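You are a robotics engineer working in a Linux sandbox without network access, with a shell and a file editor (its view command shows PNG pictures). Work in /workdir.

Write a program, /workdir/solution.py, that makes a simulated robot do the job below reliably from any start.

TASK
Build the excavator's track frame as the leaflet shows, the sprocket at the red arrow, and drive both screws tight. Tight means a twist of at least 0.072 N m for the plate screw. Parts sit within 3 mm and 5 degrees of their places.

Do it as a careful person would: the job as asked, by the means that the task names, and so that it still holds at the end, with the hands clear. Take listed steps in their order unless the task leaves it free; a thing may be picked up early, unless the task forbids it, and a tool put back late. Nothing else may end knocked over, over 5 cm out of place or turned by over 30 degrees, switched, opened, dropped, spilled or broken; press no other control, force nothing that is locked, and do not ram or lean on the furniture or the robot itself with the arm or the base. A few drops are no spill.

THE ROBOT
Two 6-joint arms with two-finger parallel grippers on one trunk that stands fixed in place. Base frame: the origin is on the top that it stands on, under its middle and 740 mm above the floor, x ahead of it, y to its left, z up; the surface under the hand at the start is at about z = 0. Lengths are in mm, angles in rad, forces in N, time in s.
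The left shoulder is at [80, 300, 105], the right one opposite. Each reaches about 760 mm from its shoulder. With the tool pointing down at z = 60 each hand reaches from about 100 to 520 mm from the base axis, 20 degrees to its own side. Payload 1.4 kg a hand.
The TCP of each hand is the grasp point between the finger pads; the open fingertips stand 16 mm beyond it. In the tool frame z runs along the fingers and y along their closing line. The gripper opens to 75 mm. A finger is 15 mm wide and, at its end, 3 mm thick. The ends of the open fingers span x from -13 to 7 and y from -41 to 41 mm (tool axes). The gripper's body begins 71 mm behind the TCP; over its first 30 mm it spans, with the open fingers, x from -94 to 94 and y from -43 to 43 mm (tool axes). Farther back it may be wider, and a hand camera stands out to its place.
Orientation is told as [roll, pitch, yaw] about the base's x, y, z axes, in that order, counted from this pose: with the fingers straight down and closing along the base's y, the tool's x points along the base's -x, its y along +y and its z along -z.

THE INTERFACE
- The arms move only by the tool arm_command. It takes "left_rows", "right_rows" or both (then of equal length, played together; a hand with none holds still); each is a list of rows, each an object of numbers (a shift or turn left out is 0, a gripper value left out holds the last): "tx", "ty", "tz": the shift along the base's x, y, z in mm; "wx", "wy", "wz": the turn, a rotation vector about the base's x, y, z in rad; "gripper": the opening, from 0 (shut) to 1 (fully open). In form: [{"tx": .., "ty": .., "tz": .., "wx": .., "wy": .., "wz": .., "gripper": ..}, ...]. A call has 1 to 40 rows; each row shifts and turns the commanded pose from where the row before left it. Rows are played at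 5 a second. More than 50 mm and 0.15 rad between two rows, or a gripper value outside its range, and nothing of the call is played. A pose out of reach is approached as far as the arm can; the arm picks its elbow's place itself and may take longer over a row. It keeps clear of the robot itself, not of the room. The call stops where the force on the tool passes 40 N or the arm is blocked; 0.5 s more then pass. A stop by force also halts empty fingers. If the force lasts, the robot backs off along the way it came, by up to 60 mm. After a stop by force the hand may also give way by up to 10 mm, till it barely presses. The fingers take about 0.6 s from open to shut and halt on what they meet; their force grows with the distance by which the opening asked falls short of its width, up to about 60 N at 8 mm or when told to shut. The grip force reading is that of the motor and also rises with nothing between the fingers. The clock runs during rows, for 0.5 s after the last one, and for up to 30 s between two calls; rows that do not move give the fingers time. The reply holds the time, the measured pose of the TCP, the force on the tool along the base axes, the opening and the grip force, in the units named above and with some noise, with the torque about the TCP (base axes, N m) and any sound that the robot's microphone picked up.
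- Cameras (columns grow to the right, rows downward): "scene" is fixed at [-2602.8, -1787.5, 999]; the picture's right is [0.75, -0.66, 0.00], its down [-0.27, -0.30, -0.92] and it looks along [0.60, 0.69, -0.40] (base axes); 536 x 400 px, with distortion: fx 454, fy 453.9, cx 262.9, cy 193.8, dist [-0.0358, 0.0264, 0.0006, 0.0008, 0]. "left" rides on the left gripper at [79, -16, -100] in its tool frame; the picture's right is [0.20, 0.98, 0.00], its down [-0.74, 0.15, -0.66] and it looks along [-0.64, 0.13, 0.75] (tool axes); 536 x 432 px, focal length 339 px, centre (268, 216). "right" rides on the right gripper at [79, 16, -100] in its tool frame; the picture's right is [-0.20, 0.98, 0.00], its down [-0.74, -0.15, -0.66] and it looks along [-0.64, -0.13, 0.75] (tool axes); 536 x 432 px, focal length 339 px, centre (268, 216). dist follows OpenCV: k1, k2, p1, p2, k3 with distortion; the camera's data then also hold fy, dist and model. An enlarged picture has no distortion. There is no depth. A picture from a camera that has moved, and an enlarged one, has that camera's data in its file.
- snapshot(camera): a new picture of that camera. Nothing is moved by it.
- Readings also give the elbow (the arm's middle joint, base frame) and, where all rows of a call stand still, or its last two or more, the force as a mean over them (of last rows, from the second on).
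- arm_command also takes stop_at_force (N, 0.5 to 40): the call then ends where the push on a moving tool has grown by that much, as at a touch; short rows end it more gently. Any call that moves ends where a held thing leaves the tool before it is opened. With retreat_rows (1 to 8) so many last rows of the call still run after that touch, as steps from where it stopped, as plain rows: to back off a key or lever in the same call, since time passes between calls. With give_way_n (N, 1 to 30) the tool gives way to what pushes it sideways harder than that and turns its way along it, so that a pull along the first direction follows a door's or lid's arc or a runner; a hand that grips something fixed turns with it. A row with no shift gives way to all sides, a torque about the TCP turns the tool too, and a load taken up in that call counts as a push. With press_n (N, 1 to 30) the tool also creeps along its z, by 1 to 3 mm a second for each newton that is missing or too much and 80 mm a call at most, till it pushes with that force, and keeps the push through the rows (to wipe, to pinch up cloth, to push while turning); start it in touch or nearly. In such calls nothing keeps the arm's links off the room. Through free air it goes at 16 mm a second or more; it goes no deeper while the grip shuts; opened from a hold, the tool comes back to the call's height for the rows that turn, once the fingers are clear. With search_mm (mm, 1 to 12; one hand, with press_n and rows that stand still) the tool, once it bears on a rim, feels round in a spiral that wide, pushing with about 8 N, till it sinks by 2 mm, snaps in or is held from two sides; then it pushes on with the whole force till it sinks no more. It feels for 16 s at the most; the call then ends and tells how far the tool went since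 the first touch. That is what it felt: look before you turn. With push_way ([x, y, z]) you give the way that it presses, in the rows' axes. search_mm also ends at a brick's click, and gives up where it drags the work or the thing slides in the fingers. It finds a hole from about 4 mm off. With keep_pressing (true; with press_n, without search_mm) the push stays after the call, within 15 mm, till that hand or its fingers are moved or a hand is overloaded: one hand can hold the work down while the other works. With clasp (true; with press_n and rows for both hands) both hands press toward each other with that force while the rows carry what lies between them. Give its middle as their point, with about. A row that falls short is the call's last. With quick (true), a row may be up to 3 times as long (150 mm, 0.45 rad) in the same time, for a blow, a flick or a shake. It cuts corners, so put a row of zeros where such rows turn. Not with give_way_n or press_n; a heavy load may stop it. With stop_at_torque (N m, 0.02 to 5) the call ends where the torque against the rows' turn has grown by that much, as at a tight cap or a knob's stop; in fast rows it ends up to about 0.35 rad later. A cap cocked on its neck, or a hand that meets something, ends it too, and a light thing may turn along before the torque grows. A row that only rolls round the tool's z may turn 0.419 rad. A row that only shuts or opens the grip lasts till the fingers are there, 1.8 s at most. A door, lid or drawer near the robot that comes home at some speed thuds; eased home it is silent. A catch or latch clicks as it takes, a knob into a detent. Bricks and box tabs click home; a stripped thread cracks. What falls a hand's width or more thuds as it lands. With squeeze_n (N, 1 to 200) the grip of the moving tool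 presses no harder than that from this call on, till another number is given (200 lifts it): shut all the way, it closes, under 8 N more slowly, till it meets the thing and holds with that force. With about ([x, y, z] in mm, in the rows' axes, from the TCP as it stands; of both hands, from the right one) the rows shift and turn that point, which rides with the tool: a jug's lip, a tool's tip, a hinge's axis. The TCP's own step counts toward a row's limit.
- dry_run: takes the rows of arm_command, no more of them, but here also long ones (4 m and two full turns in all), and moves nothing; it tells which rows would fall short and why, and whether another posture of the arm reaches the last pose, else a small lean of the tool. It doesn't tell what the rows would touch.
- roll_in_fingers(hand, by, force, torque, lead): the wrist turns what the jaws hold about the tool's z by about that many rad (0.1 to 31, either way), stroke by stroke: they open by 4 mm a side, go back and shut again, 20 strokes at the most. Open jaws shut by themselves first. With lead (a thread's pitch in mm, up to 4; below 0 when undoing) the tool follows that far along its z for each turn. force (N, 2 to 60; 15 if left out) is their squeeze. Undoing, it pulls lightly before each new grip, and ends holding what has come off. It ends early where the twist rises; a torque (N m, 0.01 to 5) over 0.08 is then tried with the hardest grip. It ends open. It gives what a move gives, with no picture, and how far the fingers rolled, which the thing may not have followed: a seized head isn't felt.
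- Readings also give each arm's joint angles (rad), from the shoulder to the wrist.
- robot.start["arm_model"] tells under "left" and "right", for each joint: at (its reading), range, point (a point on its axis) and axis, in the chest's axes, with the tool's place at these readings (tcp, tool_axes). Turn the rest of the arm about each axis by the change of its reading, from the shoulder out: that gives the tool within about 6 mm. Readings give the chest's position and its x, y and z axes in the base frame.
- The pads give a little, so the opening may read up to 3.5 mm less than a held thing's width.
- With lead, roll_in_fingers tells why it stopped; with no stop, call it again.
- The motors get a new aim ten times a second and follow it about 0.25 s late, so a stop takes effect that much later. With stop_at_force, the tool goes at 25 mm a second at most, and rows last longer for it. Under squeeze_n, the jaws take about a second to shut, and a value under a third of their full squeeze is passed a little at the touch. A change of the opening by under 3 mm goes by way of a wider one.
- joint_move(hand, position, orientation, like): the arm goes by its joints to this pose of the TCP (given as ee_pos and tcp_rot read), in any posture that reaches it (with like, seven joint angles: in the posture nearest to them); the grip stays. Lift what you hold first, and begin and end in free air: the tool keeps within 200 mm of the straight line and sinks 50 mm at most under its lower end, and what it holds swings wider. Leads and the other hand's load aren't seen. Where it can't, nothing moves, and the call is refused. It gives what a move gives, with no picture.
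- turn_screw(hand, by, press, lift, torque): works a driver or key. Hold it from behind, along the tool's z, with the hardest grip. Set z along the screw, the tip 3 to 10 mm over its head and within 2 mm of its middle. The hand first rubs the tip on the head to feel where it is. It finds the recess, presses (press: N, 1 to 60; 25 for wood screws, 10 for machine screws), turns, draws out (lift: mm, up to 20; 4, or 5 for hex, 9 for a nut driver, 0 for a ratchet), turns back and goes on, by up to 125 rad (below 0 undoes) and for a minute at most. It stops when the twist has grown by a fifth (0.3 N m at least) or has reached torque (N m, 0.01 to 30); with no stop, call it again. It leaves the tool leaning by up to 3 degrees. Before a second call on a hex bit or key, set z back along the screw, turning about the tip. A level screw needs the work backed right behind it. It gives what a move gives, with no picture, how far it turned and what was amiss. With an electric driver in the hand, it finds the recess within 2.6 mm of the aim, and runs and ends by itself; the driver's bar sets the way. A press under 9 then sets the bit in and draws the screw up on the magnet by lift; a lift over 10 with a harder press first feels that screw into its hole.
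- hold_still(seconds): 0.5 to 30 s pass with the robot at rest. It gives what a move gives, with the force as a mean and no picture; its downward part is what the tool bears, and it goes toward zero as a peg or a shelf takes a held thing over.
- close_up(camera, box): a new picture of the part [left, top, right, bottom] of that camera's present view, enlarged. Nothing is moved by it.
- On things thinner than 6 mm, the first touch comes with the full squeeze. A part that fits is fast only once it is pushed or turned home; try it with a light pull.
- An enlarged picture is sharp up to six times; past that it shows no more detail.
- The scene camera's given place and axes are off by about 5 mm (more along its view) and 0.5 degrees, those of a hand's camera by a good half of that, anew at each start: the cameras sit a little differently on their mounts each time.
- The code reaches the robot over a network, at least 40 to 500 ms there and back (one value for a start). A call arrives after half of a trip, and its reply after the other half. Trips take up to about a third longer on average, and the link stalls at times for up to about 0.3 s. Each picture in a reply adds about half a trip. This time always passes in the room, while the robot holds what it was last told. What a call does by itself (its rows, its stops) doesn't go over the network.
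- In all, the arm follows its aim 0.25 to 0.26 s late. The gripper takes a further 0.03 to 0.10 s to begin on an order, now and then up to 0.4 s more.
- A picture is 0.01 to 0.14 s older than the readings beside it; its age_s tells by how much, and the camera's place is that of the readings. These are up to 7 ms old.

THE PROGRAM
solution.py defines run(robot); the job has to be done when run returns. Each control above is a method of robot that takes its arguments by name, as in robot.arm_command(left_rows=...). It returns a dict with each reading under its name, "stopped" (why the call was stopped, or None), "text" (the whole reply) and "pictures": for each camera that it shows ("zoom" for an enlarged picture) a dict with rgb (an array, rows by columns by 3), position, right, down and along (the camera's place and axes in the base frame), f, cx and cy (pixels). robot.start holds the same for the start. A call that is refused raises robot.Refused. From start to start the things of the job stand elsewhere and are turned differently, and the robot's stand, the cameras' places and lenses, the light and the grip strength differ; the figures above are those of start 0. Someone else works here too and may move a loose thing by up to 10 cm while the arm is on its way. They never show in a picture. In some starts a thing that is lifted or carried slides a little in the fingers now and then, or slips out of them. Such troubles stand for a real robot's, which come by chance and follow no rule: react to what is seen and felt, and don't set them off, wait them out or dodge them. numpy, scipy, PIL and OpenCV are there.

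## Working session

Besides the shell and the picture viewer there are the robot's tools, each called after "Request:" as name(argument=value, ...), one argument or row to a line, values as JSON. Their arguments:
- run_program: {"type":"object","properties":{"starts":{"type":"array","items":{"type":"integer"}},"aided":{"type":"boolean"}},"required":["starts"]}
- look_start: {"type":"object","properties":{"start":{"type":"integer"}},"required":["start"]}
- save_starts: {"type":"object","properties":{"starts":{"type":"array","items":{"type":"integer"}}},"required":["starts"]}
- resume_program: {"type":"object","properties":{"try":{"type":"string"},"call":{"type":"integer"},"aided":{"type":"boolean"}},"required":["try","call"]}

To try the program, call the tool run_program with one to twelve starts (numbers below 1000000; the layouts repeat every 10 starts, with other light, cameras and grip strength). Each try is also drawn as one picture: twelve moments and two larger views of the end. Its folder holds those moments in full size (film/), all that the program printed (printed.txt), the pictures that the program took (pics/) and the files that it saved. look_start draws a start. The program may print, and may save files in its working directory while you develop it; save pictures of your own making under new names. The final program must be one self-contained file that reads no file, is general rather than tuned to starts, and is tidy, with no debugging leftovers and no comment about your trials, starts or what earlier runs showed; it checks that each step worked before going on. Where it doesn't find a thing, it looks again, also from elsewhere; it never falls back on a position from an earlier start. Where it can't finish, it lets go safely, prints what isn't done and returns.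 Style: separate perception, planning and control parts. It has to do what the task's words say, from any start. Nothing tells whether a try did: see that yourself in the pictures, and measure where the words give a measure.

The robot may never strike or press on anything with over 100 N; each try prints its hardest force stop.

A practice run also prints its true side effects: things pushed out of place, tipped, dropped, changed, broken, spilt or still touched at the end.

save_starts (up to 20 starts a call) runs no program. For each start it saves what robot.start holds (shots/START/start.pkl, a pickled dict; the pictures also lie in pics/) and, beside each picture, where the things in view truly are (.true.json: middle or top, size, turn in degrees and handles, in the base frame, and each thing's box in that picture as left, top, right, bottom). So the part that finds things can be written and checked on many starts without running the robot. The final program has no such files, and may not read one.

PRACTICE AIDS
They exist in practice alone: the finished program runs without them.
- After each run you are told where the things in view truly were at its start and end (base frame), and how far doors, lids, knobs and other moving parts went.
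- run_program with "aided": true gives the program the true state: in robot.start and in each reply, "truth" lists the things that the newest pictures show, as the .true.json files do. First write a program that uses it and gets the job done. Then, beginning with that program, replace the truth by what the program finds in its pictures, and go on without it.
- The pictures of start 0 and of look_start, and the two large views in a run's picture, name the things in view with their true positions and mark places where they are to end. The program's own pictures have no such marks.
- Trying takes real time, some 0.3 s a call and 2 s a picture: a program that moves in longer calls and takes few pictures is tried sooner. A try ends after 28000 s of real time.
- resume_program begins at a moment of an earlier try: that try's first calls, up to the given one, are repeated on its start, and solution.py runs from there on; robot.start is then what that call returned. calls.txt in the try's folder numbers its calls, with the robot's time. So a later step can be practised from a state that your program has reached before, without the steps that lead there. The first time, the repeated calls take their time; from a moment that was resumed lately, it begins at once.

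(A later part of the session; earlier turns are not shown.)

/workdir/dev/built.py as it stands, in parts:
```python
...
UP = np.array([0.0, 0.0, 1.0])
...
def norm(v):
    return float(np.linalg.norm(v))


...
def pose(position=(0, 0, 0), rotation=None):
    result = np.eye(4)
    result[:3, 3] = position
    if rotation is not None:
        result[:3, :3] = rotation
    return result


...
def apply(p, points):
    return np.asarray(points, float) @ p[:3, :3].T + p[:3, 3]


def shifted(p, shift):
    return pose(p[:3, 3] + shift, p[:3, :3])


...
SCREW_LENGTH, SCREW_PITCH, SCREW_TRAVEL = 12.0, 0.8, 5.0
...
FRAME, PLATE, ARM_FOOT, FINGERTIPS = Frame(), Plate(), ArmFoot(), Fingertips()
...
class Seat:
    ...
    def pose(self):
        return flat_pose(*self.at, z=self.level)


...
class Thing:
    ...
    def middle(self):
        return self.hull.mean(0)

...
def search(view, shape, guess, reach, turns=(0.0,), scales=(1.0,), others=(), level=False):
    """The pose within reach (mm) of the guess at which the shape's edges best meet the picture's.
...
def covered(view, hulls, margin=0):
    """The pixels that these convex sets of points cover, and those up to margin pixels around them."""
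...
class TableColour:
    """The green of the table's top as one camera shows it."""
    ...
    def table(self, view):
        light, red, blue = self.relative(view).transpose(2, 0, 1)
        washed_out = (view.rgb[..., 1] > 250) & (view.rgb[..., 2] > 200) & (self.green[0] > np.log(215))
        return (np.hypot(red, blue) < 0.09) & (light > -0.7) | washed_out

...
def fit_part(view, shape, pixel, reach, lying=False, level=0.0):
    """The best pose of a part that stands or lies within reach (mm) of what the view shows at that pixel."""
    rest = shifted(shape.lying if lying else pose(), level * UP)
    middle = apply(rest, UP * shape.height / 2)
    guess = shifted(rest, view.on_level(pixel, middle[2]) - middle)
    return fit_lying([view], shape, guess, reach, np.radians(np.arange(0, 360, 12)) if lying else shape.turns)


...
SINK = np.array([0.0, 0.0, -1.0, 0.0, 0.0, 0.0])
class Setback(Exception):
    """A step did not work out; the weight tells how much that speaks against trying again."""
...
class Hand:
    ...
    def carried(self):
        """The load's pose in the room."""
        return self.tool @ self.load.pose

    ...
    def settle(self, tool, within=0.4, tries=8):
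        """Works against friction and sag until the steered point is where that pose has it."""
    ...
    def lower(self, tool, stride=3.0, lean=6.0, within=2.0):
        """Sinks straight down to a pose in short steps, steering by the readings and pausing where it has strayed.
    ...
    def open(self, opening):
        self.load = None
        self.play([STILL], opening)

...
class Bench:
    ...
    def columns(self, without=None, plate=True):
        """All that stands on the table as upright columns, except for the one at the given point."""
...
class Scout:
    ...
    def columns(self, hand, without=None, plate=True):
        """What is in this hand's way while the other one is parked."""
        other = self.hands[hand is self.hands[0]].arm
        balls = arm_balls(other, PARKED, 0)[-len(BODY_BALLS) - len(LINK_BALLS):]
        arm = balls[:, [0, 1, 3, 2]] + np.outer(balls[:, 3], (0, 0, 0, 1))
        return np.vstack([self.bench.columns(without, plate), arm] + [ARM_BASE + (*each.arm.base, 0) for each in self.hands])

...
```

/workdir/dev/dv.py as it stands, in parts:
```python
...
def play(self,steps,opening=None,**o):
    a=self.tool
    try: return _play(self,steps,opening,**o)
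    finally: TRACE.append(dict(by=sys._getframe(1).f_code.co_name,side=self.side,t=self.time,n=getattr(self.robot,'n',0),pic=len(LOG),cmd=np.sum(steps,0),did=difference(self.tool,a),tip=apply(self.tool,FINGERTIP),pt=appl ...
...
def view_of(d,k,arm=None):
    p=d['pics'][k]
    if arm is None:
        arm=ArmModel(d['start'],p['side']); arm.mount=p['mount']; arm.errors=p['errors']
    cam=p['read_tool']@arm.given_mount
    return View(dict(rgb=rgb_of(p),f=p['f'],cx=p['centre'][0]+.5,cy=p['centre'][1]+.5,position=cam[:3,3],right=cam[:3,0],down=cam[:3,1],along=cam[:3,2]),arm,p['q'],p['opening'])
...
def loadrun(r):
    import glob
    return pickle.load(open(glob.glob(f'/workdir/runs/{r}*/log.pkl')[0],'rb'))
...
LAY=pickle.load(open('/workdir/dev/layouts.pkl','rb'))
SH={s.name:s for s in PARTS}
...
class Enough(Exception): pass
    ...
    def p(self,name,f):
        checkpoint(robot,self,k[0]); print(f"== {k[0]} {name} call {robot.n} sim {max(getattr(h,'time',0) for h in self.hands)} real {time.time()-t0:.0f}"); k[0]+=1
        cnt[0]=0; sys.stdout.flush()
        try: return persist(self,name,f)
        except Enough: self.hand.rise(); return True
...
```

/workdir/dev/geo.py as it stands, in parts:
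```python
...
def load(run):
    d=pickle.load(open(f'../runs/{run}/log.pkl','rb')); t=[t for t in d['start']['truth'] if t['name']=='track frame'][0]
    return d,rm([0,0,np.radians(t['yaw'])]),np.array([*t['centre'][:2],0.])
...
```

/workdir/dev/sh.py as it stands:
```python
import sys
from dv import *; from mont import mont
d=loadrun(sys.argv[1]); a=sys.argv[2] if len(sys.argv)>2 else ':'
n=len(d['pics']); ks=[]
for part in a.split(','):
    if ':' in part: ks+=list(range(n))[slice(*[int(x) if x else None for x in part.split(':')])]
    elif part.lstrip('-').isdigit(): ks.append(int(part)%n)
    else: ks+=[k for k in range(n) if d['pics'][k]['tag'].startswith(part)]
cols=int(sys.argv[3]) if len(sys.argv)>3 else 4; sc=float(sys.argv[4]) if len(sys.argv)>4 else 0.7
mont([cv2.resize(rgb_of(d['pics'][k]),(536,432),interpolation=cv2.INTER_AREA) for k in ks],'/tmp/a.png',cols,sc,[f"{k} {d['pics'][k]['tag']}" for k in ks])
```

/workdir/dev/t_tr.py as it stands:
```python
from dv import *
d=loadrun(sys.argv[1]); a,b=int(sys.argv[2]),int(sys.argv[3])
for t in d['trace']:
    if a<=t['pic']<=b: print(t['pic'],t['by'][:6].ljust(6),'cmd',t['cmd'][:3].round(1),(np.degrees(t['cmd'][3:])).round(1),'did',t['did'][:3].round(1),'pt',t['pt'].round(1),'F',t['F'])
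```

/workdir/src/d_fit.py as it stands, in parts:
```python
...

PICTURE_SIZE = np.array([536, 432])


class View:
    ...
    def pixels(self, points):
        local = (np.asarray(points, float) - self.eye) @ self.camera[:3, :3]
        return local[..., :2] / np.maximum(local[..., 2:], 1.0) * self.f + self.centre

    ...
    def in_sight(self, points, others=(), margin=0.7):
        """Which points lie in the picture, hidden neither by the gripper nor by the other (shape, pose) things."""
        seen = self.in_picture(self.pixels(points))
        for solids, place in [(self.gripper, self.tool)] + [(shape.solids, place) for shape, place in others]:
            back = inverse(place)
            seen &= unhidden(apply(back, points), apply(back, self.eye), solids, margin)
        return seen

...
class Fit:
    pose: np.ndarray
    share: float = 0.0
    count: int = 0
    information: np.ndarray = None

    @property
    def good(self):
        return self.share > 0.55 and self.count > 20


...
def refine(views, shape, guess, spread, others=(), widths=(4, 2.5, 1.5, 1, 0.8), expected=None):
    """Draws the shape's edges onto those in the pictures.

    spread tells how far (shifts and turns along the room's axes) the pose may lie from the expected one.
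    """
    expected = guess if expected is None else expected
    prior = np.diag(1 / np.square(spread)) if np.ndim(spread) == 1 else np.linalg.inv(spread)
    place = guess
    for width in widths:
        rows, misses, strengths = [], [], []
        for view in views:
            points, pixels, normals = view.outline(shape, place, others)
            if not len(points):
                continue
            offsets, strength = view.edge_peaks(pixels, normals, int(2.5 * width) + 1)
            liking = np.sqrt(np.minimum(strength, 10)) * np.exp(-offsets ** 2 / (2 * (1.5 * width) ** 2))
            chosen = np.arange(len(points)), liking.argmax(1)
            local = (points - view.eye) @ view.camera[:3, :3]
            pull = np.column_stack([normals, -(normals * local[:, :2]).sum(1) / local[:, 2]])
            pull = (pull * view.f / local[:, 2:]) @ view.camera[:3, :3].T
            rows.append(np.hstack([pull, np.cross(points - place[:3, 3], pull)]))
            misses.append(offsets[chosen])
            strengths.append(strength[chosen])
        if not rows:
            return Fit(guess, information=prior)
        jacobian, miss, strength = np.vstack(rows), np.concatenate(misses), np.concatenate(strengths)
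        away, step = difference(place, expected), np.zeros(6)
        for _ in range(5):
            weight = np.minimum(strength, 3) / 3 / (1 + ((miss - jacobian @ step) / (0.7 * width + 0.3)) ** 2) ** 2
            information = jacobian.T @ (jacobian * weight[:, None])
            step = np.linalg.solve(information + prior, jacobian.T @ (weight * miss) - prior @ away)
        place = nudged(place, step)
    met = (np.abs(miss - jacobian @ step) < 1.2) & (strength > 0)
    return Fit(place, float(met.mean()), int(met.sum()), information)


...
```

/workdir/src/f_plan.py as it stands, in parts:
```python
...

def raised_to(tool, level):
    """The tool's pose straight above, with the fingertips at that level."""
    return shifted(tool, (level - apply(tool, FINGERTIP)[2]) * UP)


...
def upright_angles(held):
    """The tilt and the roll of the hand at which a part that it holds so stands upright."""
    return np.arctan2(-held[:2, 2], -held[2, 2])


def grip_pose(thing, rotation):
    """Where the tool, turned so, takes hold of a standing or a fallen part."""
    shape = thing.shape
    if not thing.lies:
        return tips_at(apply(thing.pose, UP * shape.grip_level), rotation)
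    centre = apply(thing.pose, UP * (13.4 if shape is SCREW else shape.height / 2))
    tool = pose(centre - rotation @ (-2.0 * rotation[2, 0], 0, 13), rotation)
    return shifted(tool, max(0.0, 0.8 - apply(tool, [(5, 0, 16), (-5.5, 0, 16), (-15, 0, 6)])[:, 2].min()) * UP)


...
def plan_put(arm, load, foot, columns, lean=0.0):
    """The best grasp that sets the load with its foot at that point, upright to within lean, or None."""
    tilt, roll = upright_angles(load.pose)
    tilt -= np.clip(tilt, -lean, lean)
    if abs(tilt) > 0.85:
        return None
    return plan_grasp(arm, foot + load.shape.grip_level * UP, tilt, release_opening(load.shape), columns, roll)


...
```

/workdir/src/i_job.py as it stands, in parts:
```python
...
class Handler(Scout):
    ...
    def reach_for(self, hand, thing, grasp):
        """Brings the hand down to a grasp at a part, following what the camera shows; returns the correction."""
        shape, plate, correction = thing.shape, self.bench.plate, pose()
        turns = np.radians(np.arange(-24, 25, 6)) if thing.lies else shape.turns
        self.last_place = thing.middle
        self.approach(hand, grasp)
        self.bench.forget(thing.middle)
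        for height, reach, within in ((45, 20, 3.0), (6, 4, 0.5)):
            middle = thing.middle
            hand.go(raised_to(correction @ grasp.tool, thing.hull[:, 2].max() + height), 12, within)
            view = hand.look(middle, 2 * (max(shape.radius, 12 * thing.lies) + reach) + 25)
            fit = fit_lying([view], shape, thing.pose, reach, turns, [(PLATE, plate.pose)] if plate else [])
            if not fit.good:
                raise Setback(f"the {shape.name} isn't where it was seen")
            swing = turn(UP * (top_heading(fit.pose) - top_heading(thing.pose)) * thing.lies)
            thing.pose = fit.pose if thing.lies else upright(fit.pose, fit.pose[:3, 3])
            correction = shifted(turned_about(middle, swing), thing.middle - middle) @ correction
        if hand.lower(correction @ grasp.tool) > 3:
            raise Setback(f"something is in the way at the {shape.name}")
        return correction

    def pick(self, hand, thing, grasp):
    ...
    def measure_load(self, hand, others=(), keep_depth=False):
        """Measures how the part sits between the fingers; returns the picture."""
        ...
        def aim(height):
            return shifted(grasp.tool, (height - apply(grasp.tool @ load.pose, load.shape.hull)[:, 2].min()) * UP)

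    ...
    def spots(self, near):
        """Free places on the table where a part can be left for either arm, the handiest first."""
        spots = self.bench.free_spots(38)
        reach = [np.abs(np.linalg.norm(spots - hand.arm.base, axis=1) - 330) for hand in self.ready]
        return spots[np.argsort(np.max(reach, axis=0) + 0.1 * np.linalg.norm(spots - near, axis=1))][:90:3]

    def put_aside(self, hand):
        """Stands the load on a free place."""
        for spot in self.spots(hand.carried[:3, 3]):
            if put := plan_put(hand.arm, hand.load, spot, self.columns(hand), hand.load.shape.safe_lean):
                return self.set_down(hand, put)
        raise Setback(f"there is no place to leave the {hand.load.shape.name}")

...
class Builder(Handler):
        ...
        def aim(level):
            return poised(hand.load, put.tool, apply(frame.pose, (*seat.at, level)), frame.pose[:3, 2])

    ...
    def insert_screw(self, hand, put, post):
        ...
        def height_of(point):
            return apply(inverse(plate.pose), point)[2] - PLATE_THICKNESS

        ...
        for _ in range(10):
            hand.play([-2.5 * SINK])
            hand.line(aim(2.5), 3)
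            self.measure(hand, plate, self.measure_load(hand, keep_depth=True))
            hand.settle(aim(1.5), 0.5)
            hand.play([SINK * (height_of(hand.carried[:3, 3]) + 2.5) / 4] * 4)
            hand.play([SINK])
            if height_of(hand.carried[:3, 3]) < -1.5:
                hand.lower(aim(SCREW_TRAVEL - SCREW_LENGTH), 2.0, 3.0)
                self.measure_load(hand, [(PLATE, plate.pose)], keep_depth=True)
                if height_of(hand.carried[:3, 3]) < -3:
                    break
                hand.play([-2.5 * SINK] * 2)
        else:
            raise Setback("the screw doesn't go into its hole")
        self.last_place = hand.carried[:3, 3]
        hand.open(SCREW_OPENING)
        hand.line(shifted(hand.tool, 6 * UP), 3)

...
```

View /tmp/a.png

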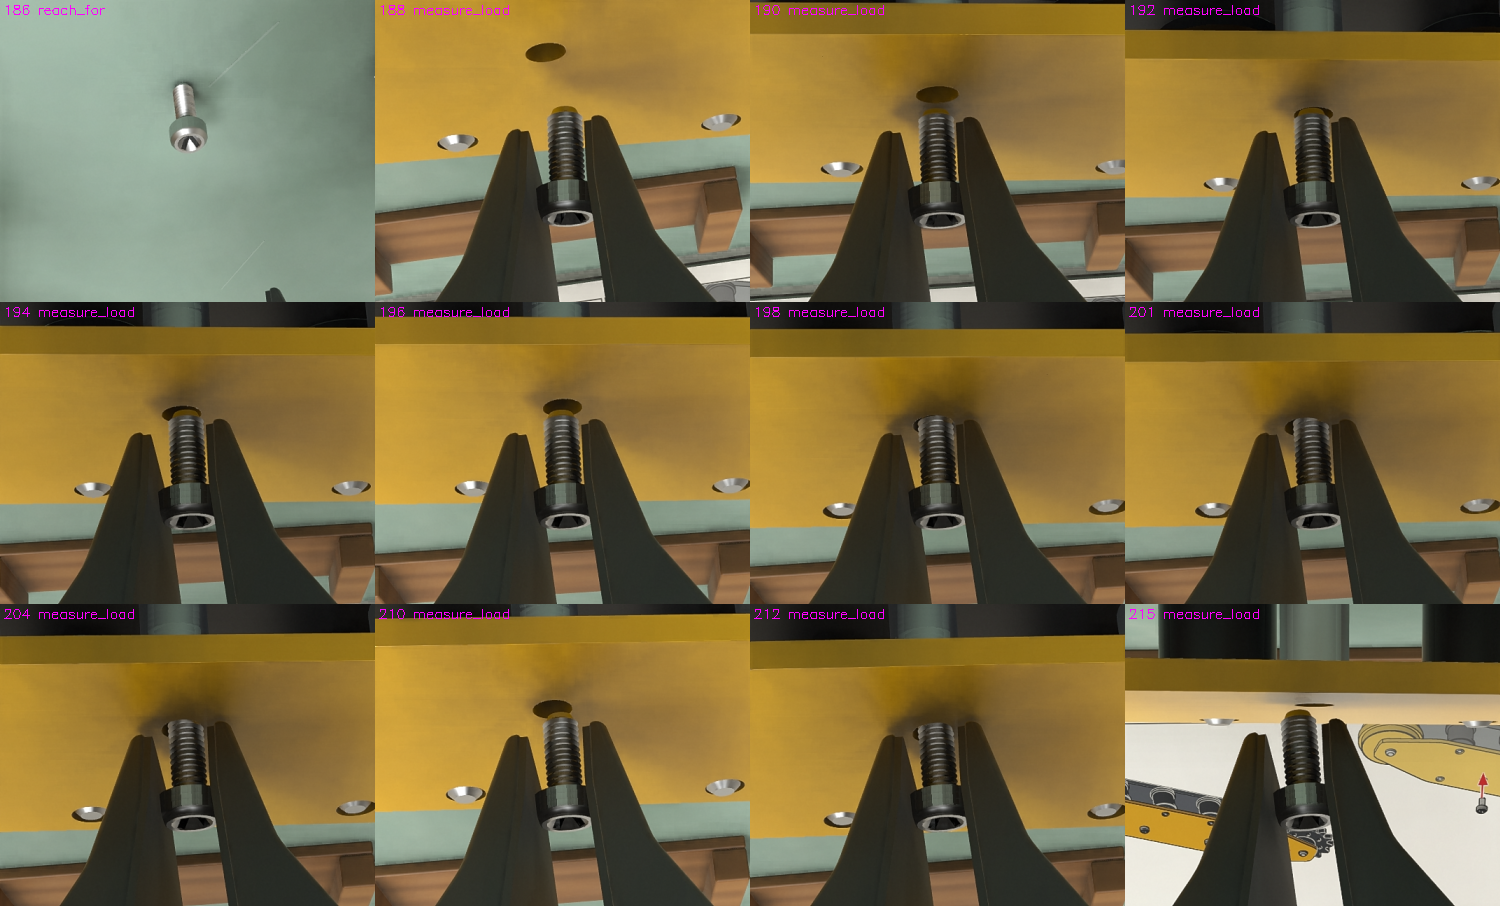

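```bash
cd /workdir/runs; python - <<'E'
import glob,re
for f in sorted(glob.glob('04[67]_start*/printed.txt')):
    L=open(f).read().split('\n'); route=None; last=[]
    for i,l in enumerate(L):
        if l.strip().startswith('route'): route=l; last=[]
        if re.search('lower left|grip opening|fit_held',l): last.append(re.sub(r'\[\d+\]','',l).strip()[:44])
        if 'the held thing left' in l and l.strip().startswith('!'):
            m=re.search(r'route (\w+) \S+ (\w+) (\[.*?\]) lies (\w+).*tilt (\S+)',route); print(f[:11],m.groups(),l[:45],last[:5])
import collections
C=collections.Counter()
for f in sorted(glob.glob('04[67]_start*/printed.txt')):
    step=None
    for l in open(f):
        if l.startswith('=='): step=re.sub(r'.*\((.*)\).*|== \d+ (.*?) call.*',r'\1\2',l.strip())
        m=re.search(r'route (\w+) \S+ (\w+) (\[.*?\]) lies (\w+).*tilt (\S+)',l)
        if m: C[step[:13],m[4],round(float(m[5]),1)]+=1
for k in sorted(C): print(k,C[k])
E
```

```text
046_start24 ('DIRECT', 'right', '[257. 118.   9.]', 'False', '0.00')   ! right 331.2 stopped in row 22 (right hand ['lower left 0.3 miss [ 1.2  0.8 -0.3] F 0.7', 'grip opening 22.8']
046_start24 ('DIRECT', 'right', '[ 373. -134.   11.]', 'False', '0.00')   ! right 529.0 stopped in row 7 (right hand) ['lower left -0.7 miss [-0.2  0.4  0.7] F 0.2', 'grip opening 22.6']
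046_start24 ('DIRECT', 'right', '[325. 191.  11.]', 'False', '0.60')   ! right 706.9 stopped in row 7 (right hand) ['lower left -0.0 miss [0.5 0.5 0. ] F 0.5', 'grip opening 23.3']
046_start24 ('DIRECT', 'right', '[ 331. -293.   11.]', 'False', '0.00')   ! right 1020.6 stopped in row 11 (right han ['lower left 0.0 miss [ 0.5 -0.2 -0. ] F 2.1', 'grip opening 15.0', 'fit_held carrier roller moved [-0.3  0.  -0.', 'fit_held carrier roller moved [ 0. -0.  0.] ', 'lower left 0.0 miss [-0.2  0.2 -0. ] F -0.8']
046_start30 ('DIRECT', 'right', '[345. -49.  10.]', 'False', '0.00')   ! right 276.2 stopped in row 7 (right hand) ['lower left 0.1 miss [-0.5 -0.8 -0.1] F 2.4', 'grip opening 23.4']
047_start32 ('DIRECT', 'right', '[ 320. -441.   12.]', 'False', '0.00')   ! right 537.5 stopped in row 11 (right hand ['lower left -0.9 miss [0.6 0.1 0.9] F -0.7', 'grip opening 22.9']
047_start34 ('DIRECT', 'right', '[501. 139.  11.]', 'False', '0.75')   ! right 619.4 stopped in row 7 (right hand) ['lower left -0.6 miss [-0.6 -0.2  0.6] F 1.7', 'grip opening 23.4']
047_start36 ('DIRECT', 'right', '[333. 239.  11.]', 'False', '0.60')   ! right 653.8 stopped in row 7 (right hand) ['lower left -1.2 miss [-0.2  0.3  1.2] F 0.9', 'grip opening 23.0']
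047_start36 ('DIRECT', 'left', '[272. 406.  11.]', 'False', '0.00')   ! left 779.4 stopped in row 7 (left hand):  ['lower left -1.1 miss [ 0.6 -0.5  1.1] F -0.4', 'grip opening 22.8']
047_start36 ('DIRECT', 'right', '[137.  10.  12.]', 'False', '0.00')   ! right 887.4 stopped in row 2 (right hand) ['lower left -0.2 miss [-0.5  0.5  0.2] F 1.0', 'grip opening 22.6']
047_start37 ('DIRECT', 'right', '[366. -15.  11.]', 'False', '0.00')   ! right 692.6 stopped in row 9 (right hand) ['lower left -1.2 miss [-0.3 -0.4  1.2] F -0.9', 'grip opening 23.2']
047_start37 ('RELAY', 'left', '[ 383. -143.   11.]', 'True', '0.70')   ! left 1008.3 stopped in row 7 (left hand): ['lower left -0.1 miss [-0.2  0.   0.1] F 1.8', 'grip opening 22.5']
('axle bush', 'False', 0.0) 35
('axle bush', 'False', 0.1) 2
('axle bush', 'False', 0.3) 2
('axle bush', 'False', 0.5) 3
('axle bush', 'False', 0.8) 2
('carrier rolle', 'False', 0.0) 28
('carrier rolle', 'False', 0.1) 2
('carrier rolle', 'False', 0.3) 4
('carrier rolle', 'True', 0.6) 3
('carrier rolle', 'True', 0.8) 1
('drive sprocke', 'False', 0.0) 19
('drive sprocke', 'False', 0.3) 2
('idler wheel', 'False', 0.0) 16
('idler wheel', 'False', 0.3) 1
('idler wheel', 'False', 0.5) 2
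('setting screw', 'False', 0.0) 28
('setting screw', 'False', 0.5) 4
('setting screw', 'False', 0.6) 2
('track roller', 'False', 0.0) 56
('track roller', 'False', 0.1) 3
('track roller', 'False', 0.3) 9
('track roller', 'False', 0.5) 1
('track roller', 'False', 0.6) 11
('track roller', 'False', 0.8) 6
('track roller', 'True', 0.3) 2
('track roller', 'True', 0.6) 1
('track roller', 'True', 0.7) 1
('track roller', 'True', 0.8) 2
```

```bash
cd /workdir/runs; grep -h -B1 "grip opening" 04[67]_start*/printed.txt | grep -o "lower left -\?[0-9.]*" | awk '{print int($3+10.5)-10}' | sort -n | uniq -c; cd ../dev; python t_tr.py 047_start39 188 188 | cut -c1-150 | head -32; grep -h -A3 "Setback" ../runs/047_start{31,33,40}/printed.txt | cut -c1-200;  grep -h -B6 "Setback" ../runs/047_start33/printed.txt | cut -c1-200
```

```text
      2 -4
      7 -3
     13 -2
     64 -1
    166 0
188 lower  cmd [ 1.3 -0.1 -3. ] [-0.   0.   0.1] did [ 0.7 -0.5 -0.8] pt [ 617.  -169.7   19. ] F [-1.2  0.2 -0.2]
188 lower  cmd [ 0.9  0.3 -3. ] [-0.   0.   0.1] did [ 1.1  0.7 -1.9] pt [ 618.  -169.1   17.1] F [-7.9 -1.7 -1.1]
188 lower  cmd [ 0.1 -0.2 -3. ] [ 0.   0.  -0.1] did [ 0.1  0.4 -2.1] pt [ 618.2 -168.7   14.9] F [-0.4  0.   2.4]
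188 lower  cmd [ 0.  -0.5 -3. ] [ 0.   0.  -0.1] did [-0.3 -1.1 -3.9] pt [ 617.8 -169.8   11. ] F [-1.4 -0.1  0.8]
188 lower  cmd [ 0.2  0.3 -2.1] [-0.  -0.2 -0.1] did [ 0.3  0.7 -1.4] pt [ 618.1 -169.1    9.6] F [-1.8 -0.2  0.7]
188 lower  cmd [ 0.  -0.2 -1. ] [-0.1 -0.1 -0. ] did [-1.1 -0.  -4.7] pt [ 617.  -169.1    5. ] F [11.2  1.5  0.4]
188 grip   cmd [0. 0. 0.] [0. 0. 0.] did [ 0.4 -0.   0.3] pt [ 617.4 -169.1    5.3] F [-0.6 -0.3 -0.1]
188 draw_o cmd [0. 0. 2.] [0. 0. 0.] did [0.7 0.1 1.5] pt [ 619.2 -168.7    0.7] F [-0.4 -0.4 -1.9]
188 draw_o cmd [-0.5 -0.1  2. ] [-0.   0.1  0. ] did [-0.  -0.1  0.5] pt [ 619.2 -168.8    1.2] F [-1.6  0.1 -2. ]
188 draw_o cmd [-0.5  0.   2. ] [-0.   0.1  0. ] did [-0.3 -0.1  5. ] pt [ 618.9 -169.     6.2] F [-7.8 -2.  -0.4]
188 draw_o cmd [-0.3  0.1  2. ] [-0.   0.1  0. ] did [0.3 0.2 2.1] pt [ 619.3 -168.7    8.3] F [-4.7 -1.2 -1. ]
188 draw_o cmd [-0.5  0.   2. ] [-0.   0.2  0. ] did [-0.4 -0.2  1. ] pt [ 618.8 -169.     9.3] F [ 1.9 -0.1 -1. ]
188 draw_o cmd [-0.2  0.1  2. ] [-0.  0.  0.] did [-1.1  0.6  0.7] pt [ 617.6 -168.4   10. ] F [ 0.  -0.9 -2.6]
188 line   cmd [-0.  -0.4 58.9] [ 0.  0. -0.] did [ 0.8 -0.6 62.3] pt [ 618.6 -169.    72.3] F [-12.5  -3.2  -3.4]
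188 swing  cmd [-370.3   68.3   -4.6] [-0.2  0.4 35.3] did [-371.8   69.7   -5.2] pt [243.3 -94.3  67. ] F [2.3 2.1 0.8]
188 line   cmd [  3.9   3.3 -25.8] [ 0.5 -0.5  0. ] did [  2.7   3.2 -25.4] pt [246.3 -90.9  41.8] F [-0.4 -0.1  1.6]
188 settle cmd [ 0.8 -0.  -0.2] [-0.   0.1 -0. ] did [ 0.8 -0.3 -0.9] pt [247.  -91.3  40.8] F [-3.1 -3.1 -2.4]
Setback in fitting part 2 (axle bush): the axle bush isn't where it was seen
[59]    find_again [ 286.2 -165.3    0. ] lean 0.0 yaw -47.9
[60]    find_again [392.6 -29.8  13.4] lean 0.7 yaw -55.4
[61][62]    identify none at [ 494. -158.   10.]
--
Setback in fitting part 2 (axle bush): the fingers missed the axle bush
[58]    find_again [ 163.8 -120.9    0. ] lean 0.0 yaw 177.9
[59]    find_again [441.8 -75.1  13.8] lean 0.4 yaw -83.8
[60][61]    identify none at [-66. -78.  10.]
--
Setback in fitting part 10 (carrier roller): the carrier roller isn't where it was seen
[135]    find_again [ 247.3 -176.9    0. ] lean 0.0 yaw -95.4
[136]    find_again [ 434.3 -186.6   13.7] lean 0.3 yaw -93.8
[137][138][139]    identify none at [ 431. -389.   10.]
== 2 fitting part 2 (axle bush) call 202 sim 241.6 real 257
    route DIRECT 6 right [426. 214.  11.] lies False pick q [ 0.9   1.04  0.81  0.59  1.37 -0.19] yaw 70 gap 21 merit 10+5 tilt 0.75 put q [ 1.12 -0.3   2.54  0.97  0.83 -1.58] gap 8 at [  52. -119.  
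[56]    fit_lying axle bush [421.5 212.5  -1.3] lean 0.1 yaw 0.0 share 0.84 n 122
[57]    fit_lying axle bush [421.4 212.9  -1. ] lean 0.2 yaw 0.1 share 0.75 n 117
    lower left -3.7 miss [1.  0.7 3.7] F -0.6
    grip opening 0.0
Setback in fitting part 2 (axle bush): the fingers missed the axle bush
```

```bash
cd /workdir/runs; sed -n '/== 2 /,/== 3 /p' 047_start33/printed.txt | grep -v "identify none" | cut -c1-200 | head -16; cd ../dev; python t_tr.py 047_start33 58 58 | cut -c1-150 | head -22; python sh.py 047_start33 56,57 2 0.8
```

```text
== 2 fitting part 2 (axle bush) call 202 sim 241.6 real 257
    route DIRECT 6 right [426. 214.  11.] lies False pick q [ 0.9   1.04  0.81  0.59  1.37 -0.19] yaw 70 gap 21 merit 10+5 tilt 0.75 put q [ 1.12 -0.3   2.54  0.97  0.83 -1.58] gap 8 at [  52. -119.  
[56]    fit_lying axle bush [421.5 212.5  -1.3] lean 0.1 yaw 0.0 share 0.84 n 122
[57]    fit_lying axle bush [421.4 212.9  -1. ] lean 0.2 yaw 0.1 share 0.75 n 117
    lower left -3.7 miss [1.  0.7 3.7] F -0.6
    grip opening 0.0
Setback in fitting part 2 (axle bush): the fingers missed the axle bush
[58]    find_again [ 163.8 -120.9    0. ] lean 0.0 yaw 177.9
[59]    find_again [441.8 -75.1  13.8] lean 0.4 yaw -83.8
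[63]    identify axle bush [426.6 229.3  -0.7] lean 0.2 yaw 0.0
  prepare left
[65][66][67][68][69][70]    learn [0.7 0.4 0.5 0.6 0.7 0.7] [] base [ 7.3  1.9 -0. ]
[71][72][73][74][75]    learn [0.6 0.6 0.6 0.8 0.6 0.8 0.5 0.4 0.2 0.5 0.9] [] base [ 7.5  1.2 -0.2]
[76][77][78][79][80]    learn [0.6 0.6 0.4 1.  0.6 1.  0.7 0.7 0.6 0.8 1.  0.9 1.  1.  1.1 0.6] [] base [ 7.7  1.2 -0.8]
    route DIRECT 12 left [427. 229.  11.] lies False pick q [0.21 0.19 2.05 0.42 1.59 0.  ] yaw -11 gap 53 merit 15+12 tilt 0.45 put q [ 1.54  0.61  1.36  1.16  1.11 -1.66] gap 13 at [  49. -115.   28
    route DIRECT 12 left [427. 229.  11.] lies False pick q [0.21 0.19 2.05 0.42 1.59 0.  ] yaw -11 gap 53 merit 15+12 tilt 0.45 put q [ 1.54  0.61  1.36  1.16  1.11 -1.66] gap 13 at [  49. -115.   28
58 lower  cmd [-0.4  0.8 -3. ] [0.  0.1 0.1] did [-0.7  0.4 -0.7] pt [421.2 212.6  26.6] F [-3.  -3.7  0.2]
58 lower  cmd [ 0.1  0.5 -3. ] [-0.1  0.1  0. ] did [0.9 1.4 0.2] pt [422.1 214.   26.8] F [-2.6 -3.3  0.9]
58 lower  cmd [-0.5 -0.5 -3. ] [-0.2  0.2  0. ] did [-0.1 -0.3 -3.7] pt [422.  213.7  23.1] F [ -8.2 -10.   -1.2]
58 lower  cmd [-0.5 -0.4 -3. ] [-0.2  0.  -0.1] did [-0.4  0.6 -2.2] pt [421.6 214.2  20.9] F [-5.6 -6.7 -1.3]
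58 lower  cmd [-0.2 -0.7 -3. ] [-0.1  0.1 -0.1] did [-2.  -1.9 -5.3] pt [419.6 212.3  15.5] F [6.5 8.1 0.2]
58 lower  cmd [ 1.2  0.5 -3. ] [ 0.2 -0.2 -0.1] did [ 1.9  1.4 -0.9] pt [421.5 213.7  14.6] F [ 0.  -0.7  1.5]
58 lower  cmd [-0.1 -0.5 -3. ] [-0.  -0.1  0.2] did [-0.6 -1.1 -3.4] pt [420.9 212.6  11.2] F [1.  1.5 1.1]
58 lower  cmd [ 0.3  0.3 -2.6] [ 0.  -0.2  0.1] did [-0.5 -0.3 -7. ] pt [420.4 212.3   4.2] F [ 1.7  1.4 -0.6]
58 grip   cmd [0. 0. 0.] [0. 0. 0.] did [1.1 0.  0.3] pt [421.6 212.3   4.6] F [5.7 5.9 0.2]
58 open   cmd [0. 0. 0.] [0. 0. 0.] did [-0.   0.1 -0.4] pt [421.5 212.4   4.1] F [-2.7 -3.7 -1.4]
58 line   cmd [ 0.1 -1.3 70.8] [-0.  0.  0.] did [ 0.5  0.8 75. ] pt [422.1 213.3  79.2] F [-5.5 -7.7 -1.8]
58 swing  cmd [-265.9 -348.3   27.5] [-40.4  19.3  -7.7] did [-267.7 -342.9   25.7] pt [ 150.4 -140.   100.6] F [2.4 2.9 0.8]
```

View /tmp/a.png

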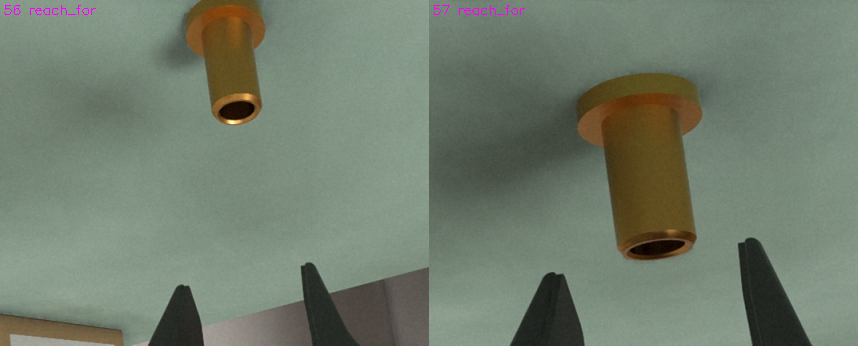

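```bash
cd /workdir/src; cp -r /workdir/src /workdir/dev/src_v8; cat > /workdir/dev/ed.py <<'E'
def sub(f,a,b,n=1):
    f='/workdir/src/'+f
    s=open(f).read(); assert s.count(a)>=1,(f,a); assert n!=1 or s.count(a)==1,(f,a,s.count(a)); open(f,'w').write(s.replace(a,b))
E
cd ../dev; python - <<'E'
from ed import sub
sub('i_job.py','''        if hand.lower(correction @ grasp.tool) > 3:
            raise Setback(f"something is in the way at the {shape.name}")
        return correction
''','''        left = hand.lower(correction @ grasp.tool)
        if left > 3:
            raise Setback(f"something is in the way at the {shape.name}")
        if left < -1.5:
            hand.settle(correction @ grasp.tool, 1.8)
        return correction
''')
sub('f_plan.py','''    tilt, roll = upright_angles(load.pose)
    tilt -= np.clip(tilt, -lean, lean)
''','''    angles = upright_angles(load.pose)
    tilt, roll = angles - np.clip(angles, -lean, lean)
''')
sub('f_plan.py','''    return shifted(tool, max(0.0, 0.8 - apply(tool, [(5, 0, 16), (-5.5, 0, 16), (-15, 0, 6)])[:, 2].min()) * UP)
''','''    return shifted(tool, max(0.0, 0.8 - lowest_corner(tool)) * UP)
''')
sub('f_plan.py','''def raised_to(tool, level):''','''def lowest_corner(tool):
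    """The level of the fingers' lowest corner."""
    return apply(tool, [(5, 0, 16), (-5.5, 0, 16), (-15, 0, 6)])[:, 2].min()


def raised_to(tool, level):''')
sub('i_job.py','''        """Stands the load on a free place."""
        for spot in self.spots(hand.carried[:3, 3]):
            if put := plan_put(hand.arm, hand.load, spot, self.columns(hand), hand.load.shape.safe_lean):
''','''        """Leaves the load on a free place, standing if it can."""
        for lean, spot in itertools.product((hand.load.shape.safe_lean, np.pi), self.spots(hand.carried[:3, 3])):
            if put := plan_put(hand.arm, hand.load, spot, self.columns(hand), lean):
''')
sub('i_job.py','''                hand.lower(aim(SCREW_TRAVEL - SCREW_LENGTH), 2.0, 3.0)
                self.measure_load(hand, [(PLATE, plate.pose)], keep_depth=True)
                if height_of(hand.carried[:3, 3]) < -3:
                    break
                hand.play([-2.5 * SINK] * 2)
''','''                hand.lower(aim(SCREW_TRAVEL - SCREW_LENGTH), 2.0, 3.0)
                held, jutting = hand.load.pose, lowest_corner(hand.tool) - hand.carried[2, 3]
                self.measure_load(hand, [(PLATE, plate.pose)], keep_depth=True)
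                if height_of(hand.carried[:3, 3]) < -np.clip(jutting / 2, 1.5, 3):
                    break
                hand.load.pose = held
                hand.play([-2.5 * SINK] * 2)
''')
sub('d_fit.py','''    count: int = 0
    information: np.ndarray = None
''','''    count: int = 0
    information: np.ndarray = None
    least_share: float = 0.0
''')
sub('d_fit.py','''        rows, misses, strengths = [], [], []
''','''        rows, misses, strengths, directions = [], [], [], []
''')
sub('d_fit.py','''            strengths.append(strength[chosen])
''','''            strengths.append(strength[chosen])
            directions.append(normals)
''')
sub('d_fit.py','''    return Fit(place, float(met.mean()), int(met.sum()), information)
''','''    facing = (np.vstack(directions) @ [np.cos(SIDES_OF_EDGES), np.sin(SIDES_OF_EDGES)]) ** 4
    return Fit(place, float(met.mean()), int(met.sum()), information, float((met @ facing / (facing.sum(0) + 1)).min()))
''')
sub('d_fit.py','''PICTURE_SIZE = np.array([536, 432])
''','''PICTURE_SIZE = np.array([536, 432])
SIDES_OF_EDGES = np.radians(np.arange(0, 180, 22.5))
''')
E
python build.py; cat > t_id.py <<'E'
from dv import *
import glob
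# features of every identification in the logs
out=[]
for run in sys.argv[1:]:
    d=loadrun(run); txt=open(f'/workdir/runs/{run}/printed.txt').read(); lay=LAY[int(run.split('start')[1])%10]
    cols={}
    for side in ('right','left'):
        ks=[k for k,p in enumerate(d['pics']) if p['side']==side and p['tag'] in('<listcomp>','prepare')][:6]
        if ks: cols[side]=TableColour([view_of(d,k) for k in ks])
    for m in re.finditer(r'\[(\d+)\]    identify (?!none)([a-z ]+) \[(.*?)\] lean (\S+)',txt):
        k=int(m[1]); shape=SH[m[2]]; pos=np.array(m[3].split(),float); lying=float(m[4])>40
        v=view_of(d,k); colour=cols[d['pics'][k]['side']]
        lvl=12. if pos[2]>8 and not lying else 0.
        fit=fit_part(v,shape,v.pixels(pos+(0 if lying else shape.height/2)*UP),shape.height*.6 if lying else 3,lying,lvl)
        th=Thing(shape,fit.pose); hull=th.hull; scale=norm(fit.pose[:3,3]-v.eye)/v.f
        around=covered(v,[hull],5/scale)&~covered(v,[hull],1.5/scale)
        dist=min(norm(np.array(t['centre'][:2])-th.middle[:2]) for t in lay if t['name']==shape.name)
        inside=covered(v,[apply(fit.pose,s.hull) for s in shape.solids])
        print(run[-2:],k,shape.name.ljust(14),'LY' if lying else 'st','ok ' if dist<7 else '???',th.middle.round(),f"share {fit.share:.2f} least {fit.least_share:.2f} n {fit.count} sight {v.in_sight(hull).mean():.2f} around {colour.table(v)[around].mean():.2f} inside {colour.table(v)[inside].mean():.2f}")
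E
python -c "
from dv import *
d=loadrun('047_start34'); print([p['tag'] for p in d['pics'][:22]])"
(python t_id.py 047_start3{1,2,3,4,5} > /tmp/id1.txt &  python t_id.py 047_start3{6,7,8,9} 047_start40 > /tmp/id2.txt; wait); cat /tmp/id1.txt /tmp/id2.txt > /tmp/id.txt; grep -c . /tmp/id.txt; grep '???' /tmp/id.txt
```

```text
['overlook', 'overlook', 'overlook', 'overlook', 'overlook', 'overlook', 'look_from', 'look_from', 'look_from', 'look_from', 'look_from', 'look_from', 'look_from', 'look_from', 'look_from', 'look_from', 'look_from', 'look_from', 'look_from', 'overlook', 'scan', 'scan']
0Traceback (most recent call last):
  File "/workdir/dev/t_id.py", line 13, in <module>
    v=view_of(d,k); colour=cols[d['pics'][k]['side']]
                           ~~~~^^^^^^^^^^^^^^^^^^^^^^
KeyError: 'right'
Traceback (most recent call last):
  File "/workdir/dev/t_id.py", line 13, in <module>
    v=view_of(d,k); colour=cols[d['pics'][k]['side']]
                           ~~~~^^^^^^^^^^^^^^^^^^^^^^
KeyError: 'right'
```

```bash
cd /workdir/dev; sed -i "s/p\['tag'\] in('<listcomp>','prepare')/p['tag']=='overlook'/" t_id.py; export OMP_NUM_THREADS=1; time (python t_id.py 047_start3{1,2,3,4,5} > /tmp/id1.txt &  python t_id.py 047_start3{6,7,8,9} 047_start40 > /tmp/id2.txt; wait); cat /tmp/id1.txt /tmp/id2.txt > /tmp/id.txt; grep -c . /tmp/id.txt; grep '???' /tmp/id.txt; echo; grep ' ok ' /tmp/id.txt | awk '{for(i=1;i<=NF;i++){if($i=="least")l=$(i+1); if($i=="sight")s=$(i+1); if($i=="around")a=$(i+1)}; if(l<0.6||s<0.95||a<0.7)print}'
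```

```text
177
31 63 axle bush      st ??? [277.  78.  11.] share 0.72 least 0.64 n 111 sight 1.00 around 1.00 inside 0.00
32 102 track roller   st ??? [ 341. -248.   11.] share 0.97 least 0.92 n 114 sight 1.00 around 1.00 inside 0.03
33 63 axle bush      st ??? [427. 229.  11.] share 0.86 least 0.81 n 134 sight 1.00 around 1.00 inside 0.00
34 50 plate screw    LY ??? [ 566. -263.    4.] share 0.55 least 0.21 n 21 sight 0.44 around 1.00 inside 0.48
34 115 carrier roller LY ??? [519. 122.   8.] share 0.78 least 0.39 n 7 sight 0.09 around 0.40 inside 0.00
34 142 plate screw    LY ??? [ 403. -315.    4.] share 0.63 least 0.09 n 99 sight 1.00 around 0.62 inside 0.67
34 179 plate screw    LY ??? [560. 152.   4.] share 0.68 least 0.26 n 104 sight 1.00 around 0.55 inside 0.55
34 182 plate screw    LY ??? [583. 146.   4.] share 0.64 least 0.12 n 78 sight 0.81 around 0.45 inside 0.16
34 209 carrier roller LY ??? [675. 285.   8.] share 0.66 least 0.41 n 67 sight 0.50 around 0.74 inside 0.12
34 219 plate screw    LY ??? [558. 153.   4.] share 0.73 least 0.32 n 111 sight 1.00 around 0.58 inside 0.60
34 220 plate screw    LY ??? [561. 153.   4.] share 0.68 least 0.11 n 106 sight 1.00 around 0.56 inside 0.55
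34 221 plate screw    LY ??? [590. 145.   4.] share 0.59 least 0.24 n 58 sight 0.75 around 0.42 inside 0.04
34 307 plate screw    LY ??? [560. 152.   4.] share 0.69 least 0.16 n 106 sight 1.00 around 0.57 inside 0.57
34 308 plate screw    LY ??? [559. 152.   4.] share 0.66 least 0.21 n 101 sight 1.00 around 0.58 inside 0.59
34 329 plate screw    st ??? [686. 202.  20.] share 0.74 least 0.48 n 25 sight 0.19 around 0.00 inside 0.00
34 333 plate screw    LY ??? [646. 483.   4.] share 0.25 least 0.08 n 37 sight 1.00 around 0.73 inside 1.00
34 334 plate screw    LY ??? [659. 483.   4.] share 0.24 least 0.06 n 37 sight 1.00 around 0.73 inside 1.00
34 335 plate screw    LY ??? [668. 498.   4.] share 0.88 least 0.12 n 36 sight 0.50 around 0.61 inside 0.04
35 116 axle bush      st ??? [206.  38.  12.] share 0.79 least 0.76 n 114 sight 0.72 around 1.00 inside 0.00
35 260 plate screw    LY ??? [417. -72.   4.] share 0.85 least 0.06 n 33 sight 0.38 around 0.71 inside 0.06
35 351 axle bush      LY ??? [ 295. -360.    8.] share 0.00 least 0.00 n 0 sight 0.00 around 1.00 inside 1.00
35 381 carrier roller LY ??? [ 288. -259.    8.] share 0.62 least 0.42 n 28 sight 0.25 around 0.94 inside 0.00
35 388 plate screw    LY ??? [420. -54.   4.] share 0.65 least 0.32 n 39 sight 0.50 around 0.50 inside 0.01
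35 390 plate screw    LY ??? [419. -66.   4.] share 0.92 least 0.16 n 36 sight 0.41 around 0.71 inside 0.04
35 427 plate screw    LY ??? [ 175. -134.    4.] share 0.31 least 0.29 n 48 sight 1.00 around 0.00 inside 0.00
35 519 plate screw    LY ??? [418. -73.   4.] share 0.79 least 0.06 n 31 sight 0.38 around 0.71 inside 0.06
36 21 track roller   st ??? [272. 406.  11.] share 0.85 least 0.79 n 121 sight 1.00 around 1.00 inside 0.01
36 149 plate screw    LY ??? [576. 178.   4.] share 0.74 least 0.11 n 105 sight 0.91 around 0.63 inside 0.49
36 165 track roller   LY ??? [308. 369.  12.] share 0.71 least 0.66 n 105 sight 1.00 around 0.88 inside 0.06
36 175 track roller   st ??? [137.  10.  12.] share 0.90 least 0.74 n 112 sight 1.00 around 1.00 inside 0.02
36 191 track roller   st ??? [112.  27.  12.] share 0.86 least 0.67 n 107 sight 1.00 around 1.00 inside 0.02
37 37 plate screw    LY ??? [ 403. -412.    4.] share 0.64 least 0.08 n 105 sight 1.00 around 0.57 inside 0.67
37 38 plate screw    LY ??? [ 403. -400.    4.] share 0.67 least 0.16 n 109 sight 1.00 around 0.61 inside 0.67
37 125 carrier roller LY ??? [ 361. -227.    8.] share 0.83 least 0.78 n 115 sight 1.00 around 0.92 inside 0.26
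37 126 plate screw    LY ??? [ 403. -423.    4.] share 0.67 least 0.13 n 109 sight 1.00 around 0.62 inside 0.68
37 128 track roller   LY ??? [ 386. -201.   12.] share 0.75 least 0.71 n 112 sight 1.00 around 0.72 inside 0.02
37 153 track roller   LY ??? [ 385. -200.   12.] share 0.84 least 0.68 n 71 sight 0.66 around 0.79 inside 0.15
37 157 track roller   LY ??? [ 383. -143.   11.] share 0.74 least 0.64 n 96 sight 0.78 around 0.62 inside 0.01
37 167 track roller   st ??? [ 359. -133.   11.] share 0.89 least 0.85 n 113 sight 1.00 around 0.84 inside 0.01
37 194 carrier roller st ??? [199. -15.  11.] share 0.71 least 0.65 n 112 sight 1.00 around 1.00 inside 0.22
39 136 track roller   st ??? [133.  36.  12.] share 0.89 least 0.80 n 108 sight 1.00 around 0.95 inside 0.02
39 139 plate screw    LY ??? [194.  14.   4.] share 0.74 least 0.32 n 108 sight 1.00 around 0.62 inside 0.64
40 38 carrier roller LY ??? [ 551. -148.    8.] share 0.59 least 0.33 n 58 sight 0.50 around 0.54 inside 0.14
40 44 axle bush      LY ??? [ 551. -177.    8.] share 0.72 least 0.58 n 107 sight 0.84 around 0.40 inside 0.06
40 140 plate screw    LY ??? [ 402. -429.    4.] share 0.77 least 0.45 n 126 sight 1.00 around 0.64 inside 0.67

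31 22 drive sprocket st ok  [137.  25.  10.] share 0.76 least 0.65 n 47 sight 0.38 around 0.51 inside 0.00
31 29 axle bush      st ok  [249.  -6.  12.] share 0.72 least 0.67 n 46 sight 0.47 around 0.65 inside 0.00
31 32 track roller   st ok  [ 185. -203.   11.] share 0.78 least 0.58 n 98 sight 1.00 around 0.95 inside 0.02
31 40 carrier roller st ok  [308. -92.  12.] share 0.70 least 0.59 n 114 sight 1.00 around 1.00 inside 0.34
31 42 axle bush      st ok  [ 273. -297.   12.] share 0.73 least 0.65 n 85 sight 0.62 around 1.00 inside 0.00
31 45 idler wheel    st ok  [ 367. -390.    9.] share 0.64 least 0.46 n 113 sight 1.00 around 1.00 inside 0.01
32 32 carrier roller st ok  [ 196. -187.   12.] share 0.70 least 0.57 n 110 sight 1.00 around 0.99 inside 0.15
32 40 axle bush      st ok  [ 247. -291.   12.] share 0.78 least 0.68 n 121 sight 0.88 around 1.00 inside 0.00
33 20 drive sprocket st ok  [307.  52.  10.] share 0.93 least 0.88 n 156 sight 0.75 around 1.00 inside 0.00
33 23 track roller   st ok  [454. 111.  11.] share 0.91 least 0.82 n 72 sight 0.59 around 1.00 inside 0.03
33 32 plate screw    st ok  [ 482. -324.   20.] share 0.71 least 0.67 n 96 sight 0.88 around 0.00 inside 0.00
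33 34 carrier roller st ok  [ 203. -188.   12.] share 0.81 least 0.73 n 87 sight 0.69 around 1.00 inside 0.19
33 38 plate screw    st ok  [ 483. -323.   20.] share 0.69 least 0.65 n 91 sight 1.00 around 0.00 inside 0.00
33 42 plate screw    st ok  [ 483. -323.   20.] share 0.71 least 0.64 n 93 sight 1.00 around 0.00 inside 0.00
33 45 plate screw    st ok  [ 482. -322.   19.] share 0.72 least 0.68 n 97 sight 1.00 around 0.00 inside 0.00
33 46 plate screw    st ok  [ 482. -322.   20.] share 0.73 least 0.67 n 98 sight 1.00 around 0.00 inside 0.00
33 47 track roller   st ok  [ 383. -505.   11.] share 0.95 least 0.86 n 71 sight 0.66 around 0.81 inside 0.07
34 28 carrier roller st ok  [202. -39.  11.] share 0.64 least 0.60 n 74 sight 0.69 around 1.00 inside 0.18
36 27 drive sprocket st ok  [187. -19.  10.] share 0.82 least 0.76 n 142 sight 0.81 around 0.87 inside 0.00
36 31 plate screw    st ok  [ 431. -267.   20.] share 0.65 least 0.52 n 87 sight 1.00 around 0.00 inside 0.00
36 32 plate screw    st ok  [ 431. -267.   20.] share 0.62 least 0.53 n 83 sight 1.00 around 0.00 inside 0.00
36 34 plate screw    st ok  [ 431. -267.   20.] share 0.64 least 0.55 n 85 sight 1.00 around 0.00 inside 0.00
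36 46 plate screw    st ok  [ 431. -269.   20.] share 0.68 least 0.62 n 90 sight 1.00 around 0.00 inside 0.00
36 48 plate screw    st ok  [ 431. -269.   20.] share 0.68 least 0.61 n 90 sight 1.00 around 0.00 inside 0.00
36 66 plate screw    st ok  [ 432. -266.   20.] share 0.70 least 0.59 n 91 sight 1.00 around 0.00 inside 0.00
36 68 plate screw    st ok  [ 432. -266.   20.] share 0.67 least 0.54 n 87 sight 1.00 around 0.00 inside 0.00
37 22 track roller   st ok  [366. -15.  11.] share 0.89 least 0.45 n 31 sight 0.28 around 1.00 inside 0.02
37 30 carrier roller st ok  [285. -52.  11.] share 0.76 least 0.64 n 74 sight 0.62 around 1.00 inside 0.28
37 51 track roller   st ok  [ 316. -462.   12.] share 0.80 least 0.67 n 32 sight 0.34 around 0.56 inside 0.02
37 57 idler wheel    st ok  [ 139. -490.   10.] share 0.96 least 0.77 n 52 sight 0.38 around 0.58 inside 0.00
38 22 drive sprocket st ok  [131.  24.  10.] share 0.68 least 0.61 n 70 sight 0.53 around 0.67 inside 0.00
38 24 track roller   st ok  [  32. -148.   11.] share 0.84 least 0.70 n 67 sight 0.59 around 1.00 inside 0.04
39 47 idler wheel    st ok  [ 239. -369.   10.] share 0.78 least 0.68 n 128 sight 0.94 around 1.00 inside 0.00
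40 39 idler wheel    st ok  [ 311. -535.   10.] share 0.82 least 0.67 n 70 sight 0.50 around 0.62 inside 0.00
40 150 carrier roller st ok  [ 298. -438.   11.] share 0.65 least 0.56 n 97 sight 1.00 around 1.00 inside 0.08
real	0m8.020s
user	0m14.368s
sys	0m1.092s
```

```bash
cd /workdir/dev; grep -c "INJECTED" ../runs/0[34]*/printed.txt | grep -v ":0"; grep -h "identify.*lean [7-9][0-9]" ../runs/04[2-6]*/printed.txt | cut -c1-90 | head -40; python sh.py 047_start40 38,44,140,150 4 0.7
```

```text
../runs/038_start10/printed.txt:4
../runs/038_start11/printed.txt:5
../runs/038_start16/printed.txt:4
../runs/038_start18/printed.txt:5
[71]    identify plate screw [299.9  45.6   2.3] lean 79.3 yaw -163.9
[37][38]    identify plate screw [ 394.6 -364.4    2.1] lean 79.6 yaw -0.1
[39]    identify plate screw [ 394.6 -375.5    2.1] lean 79.6 yaw -0.2
```

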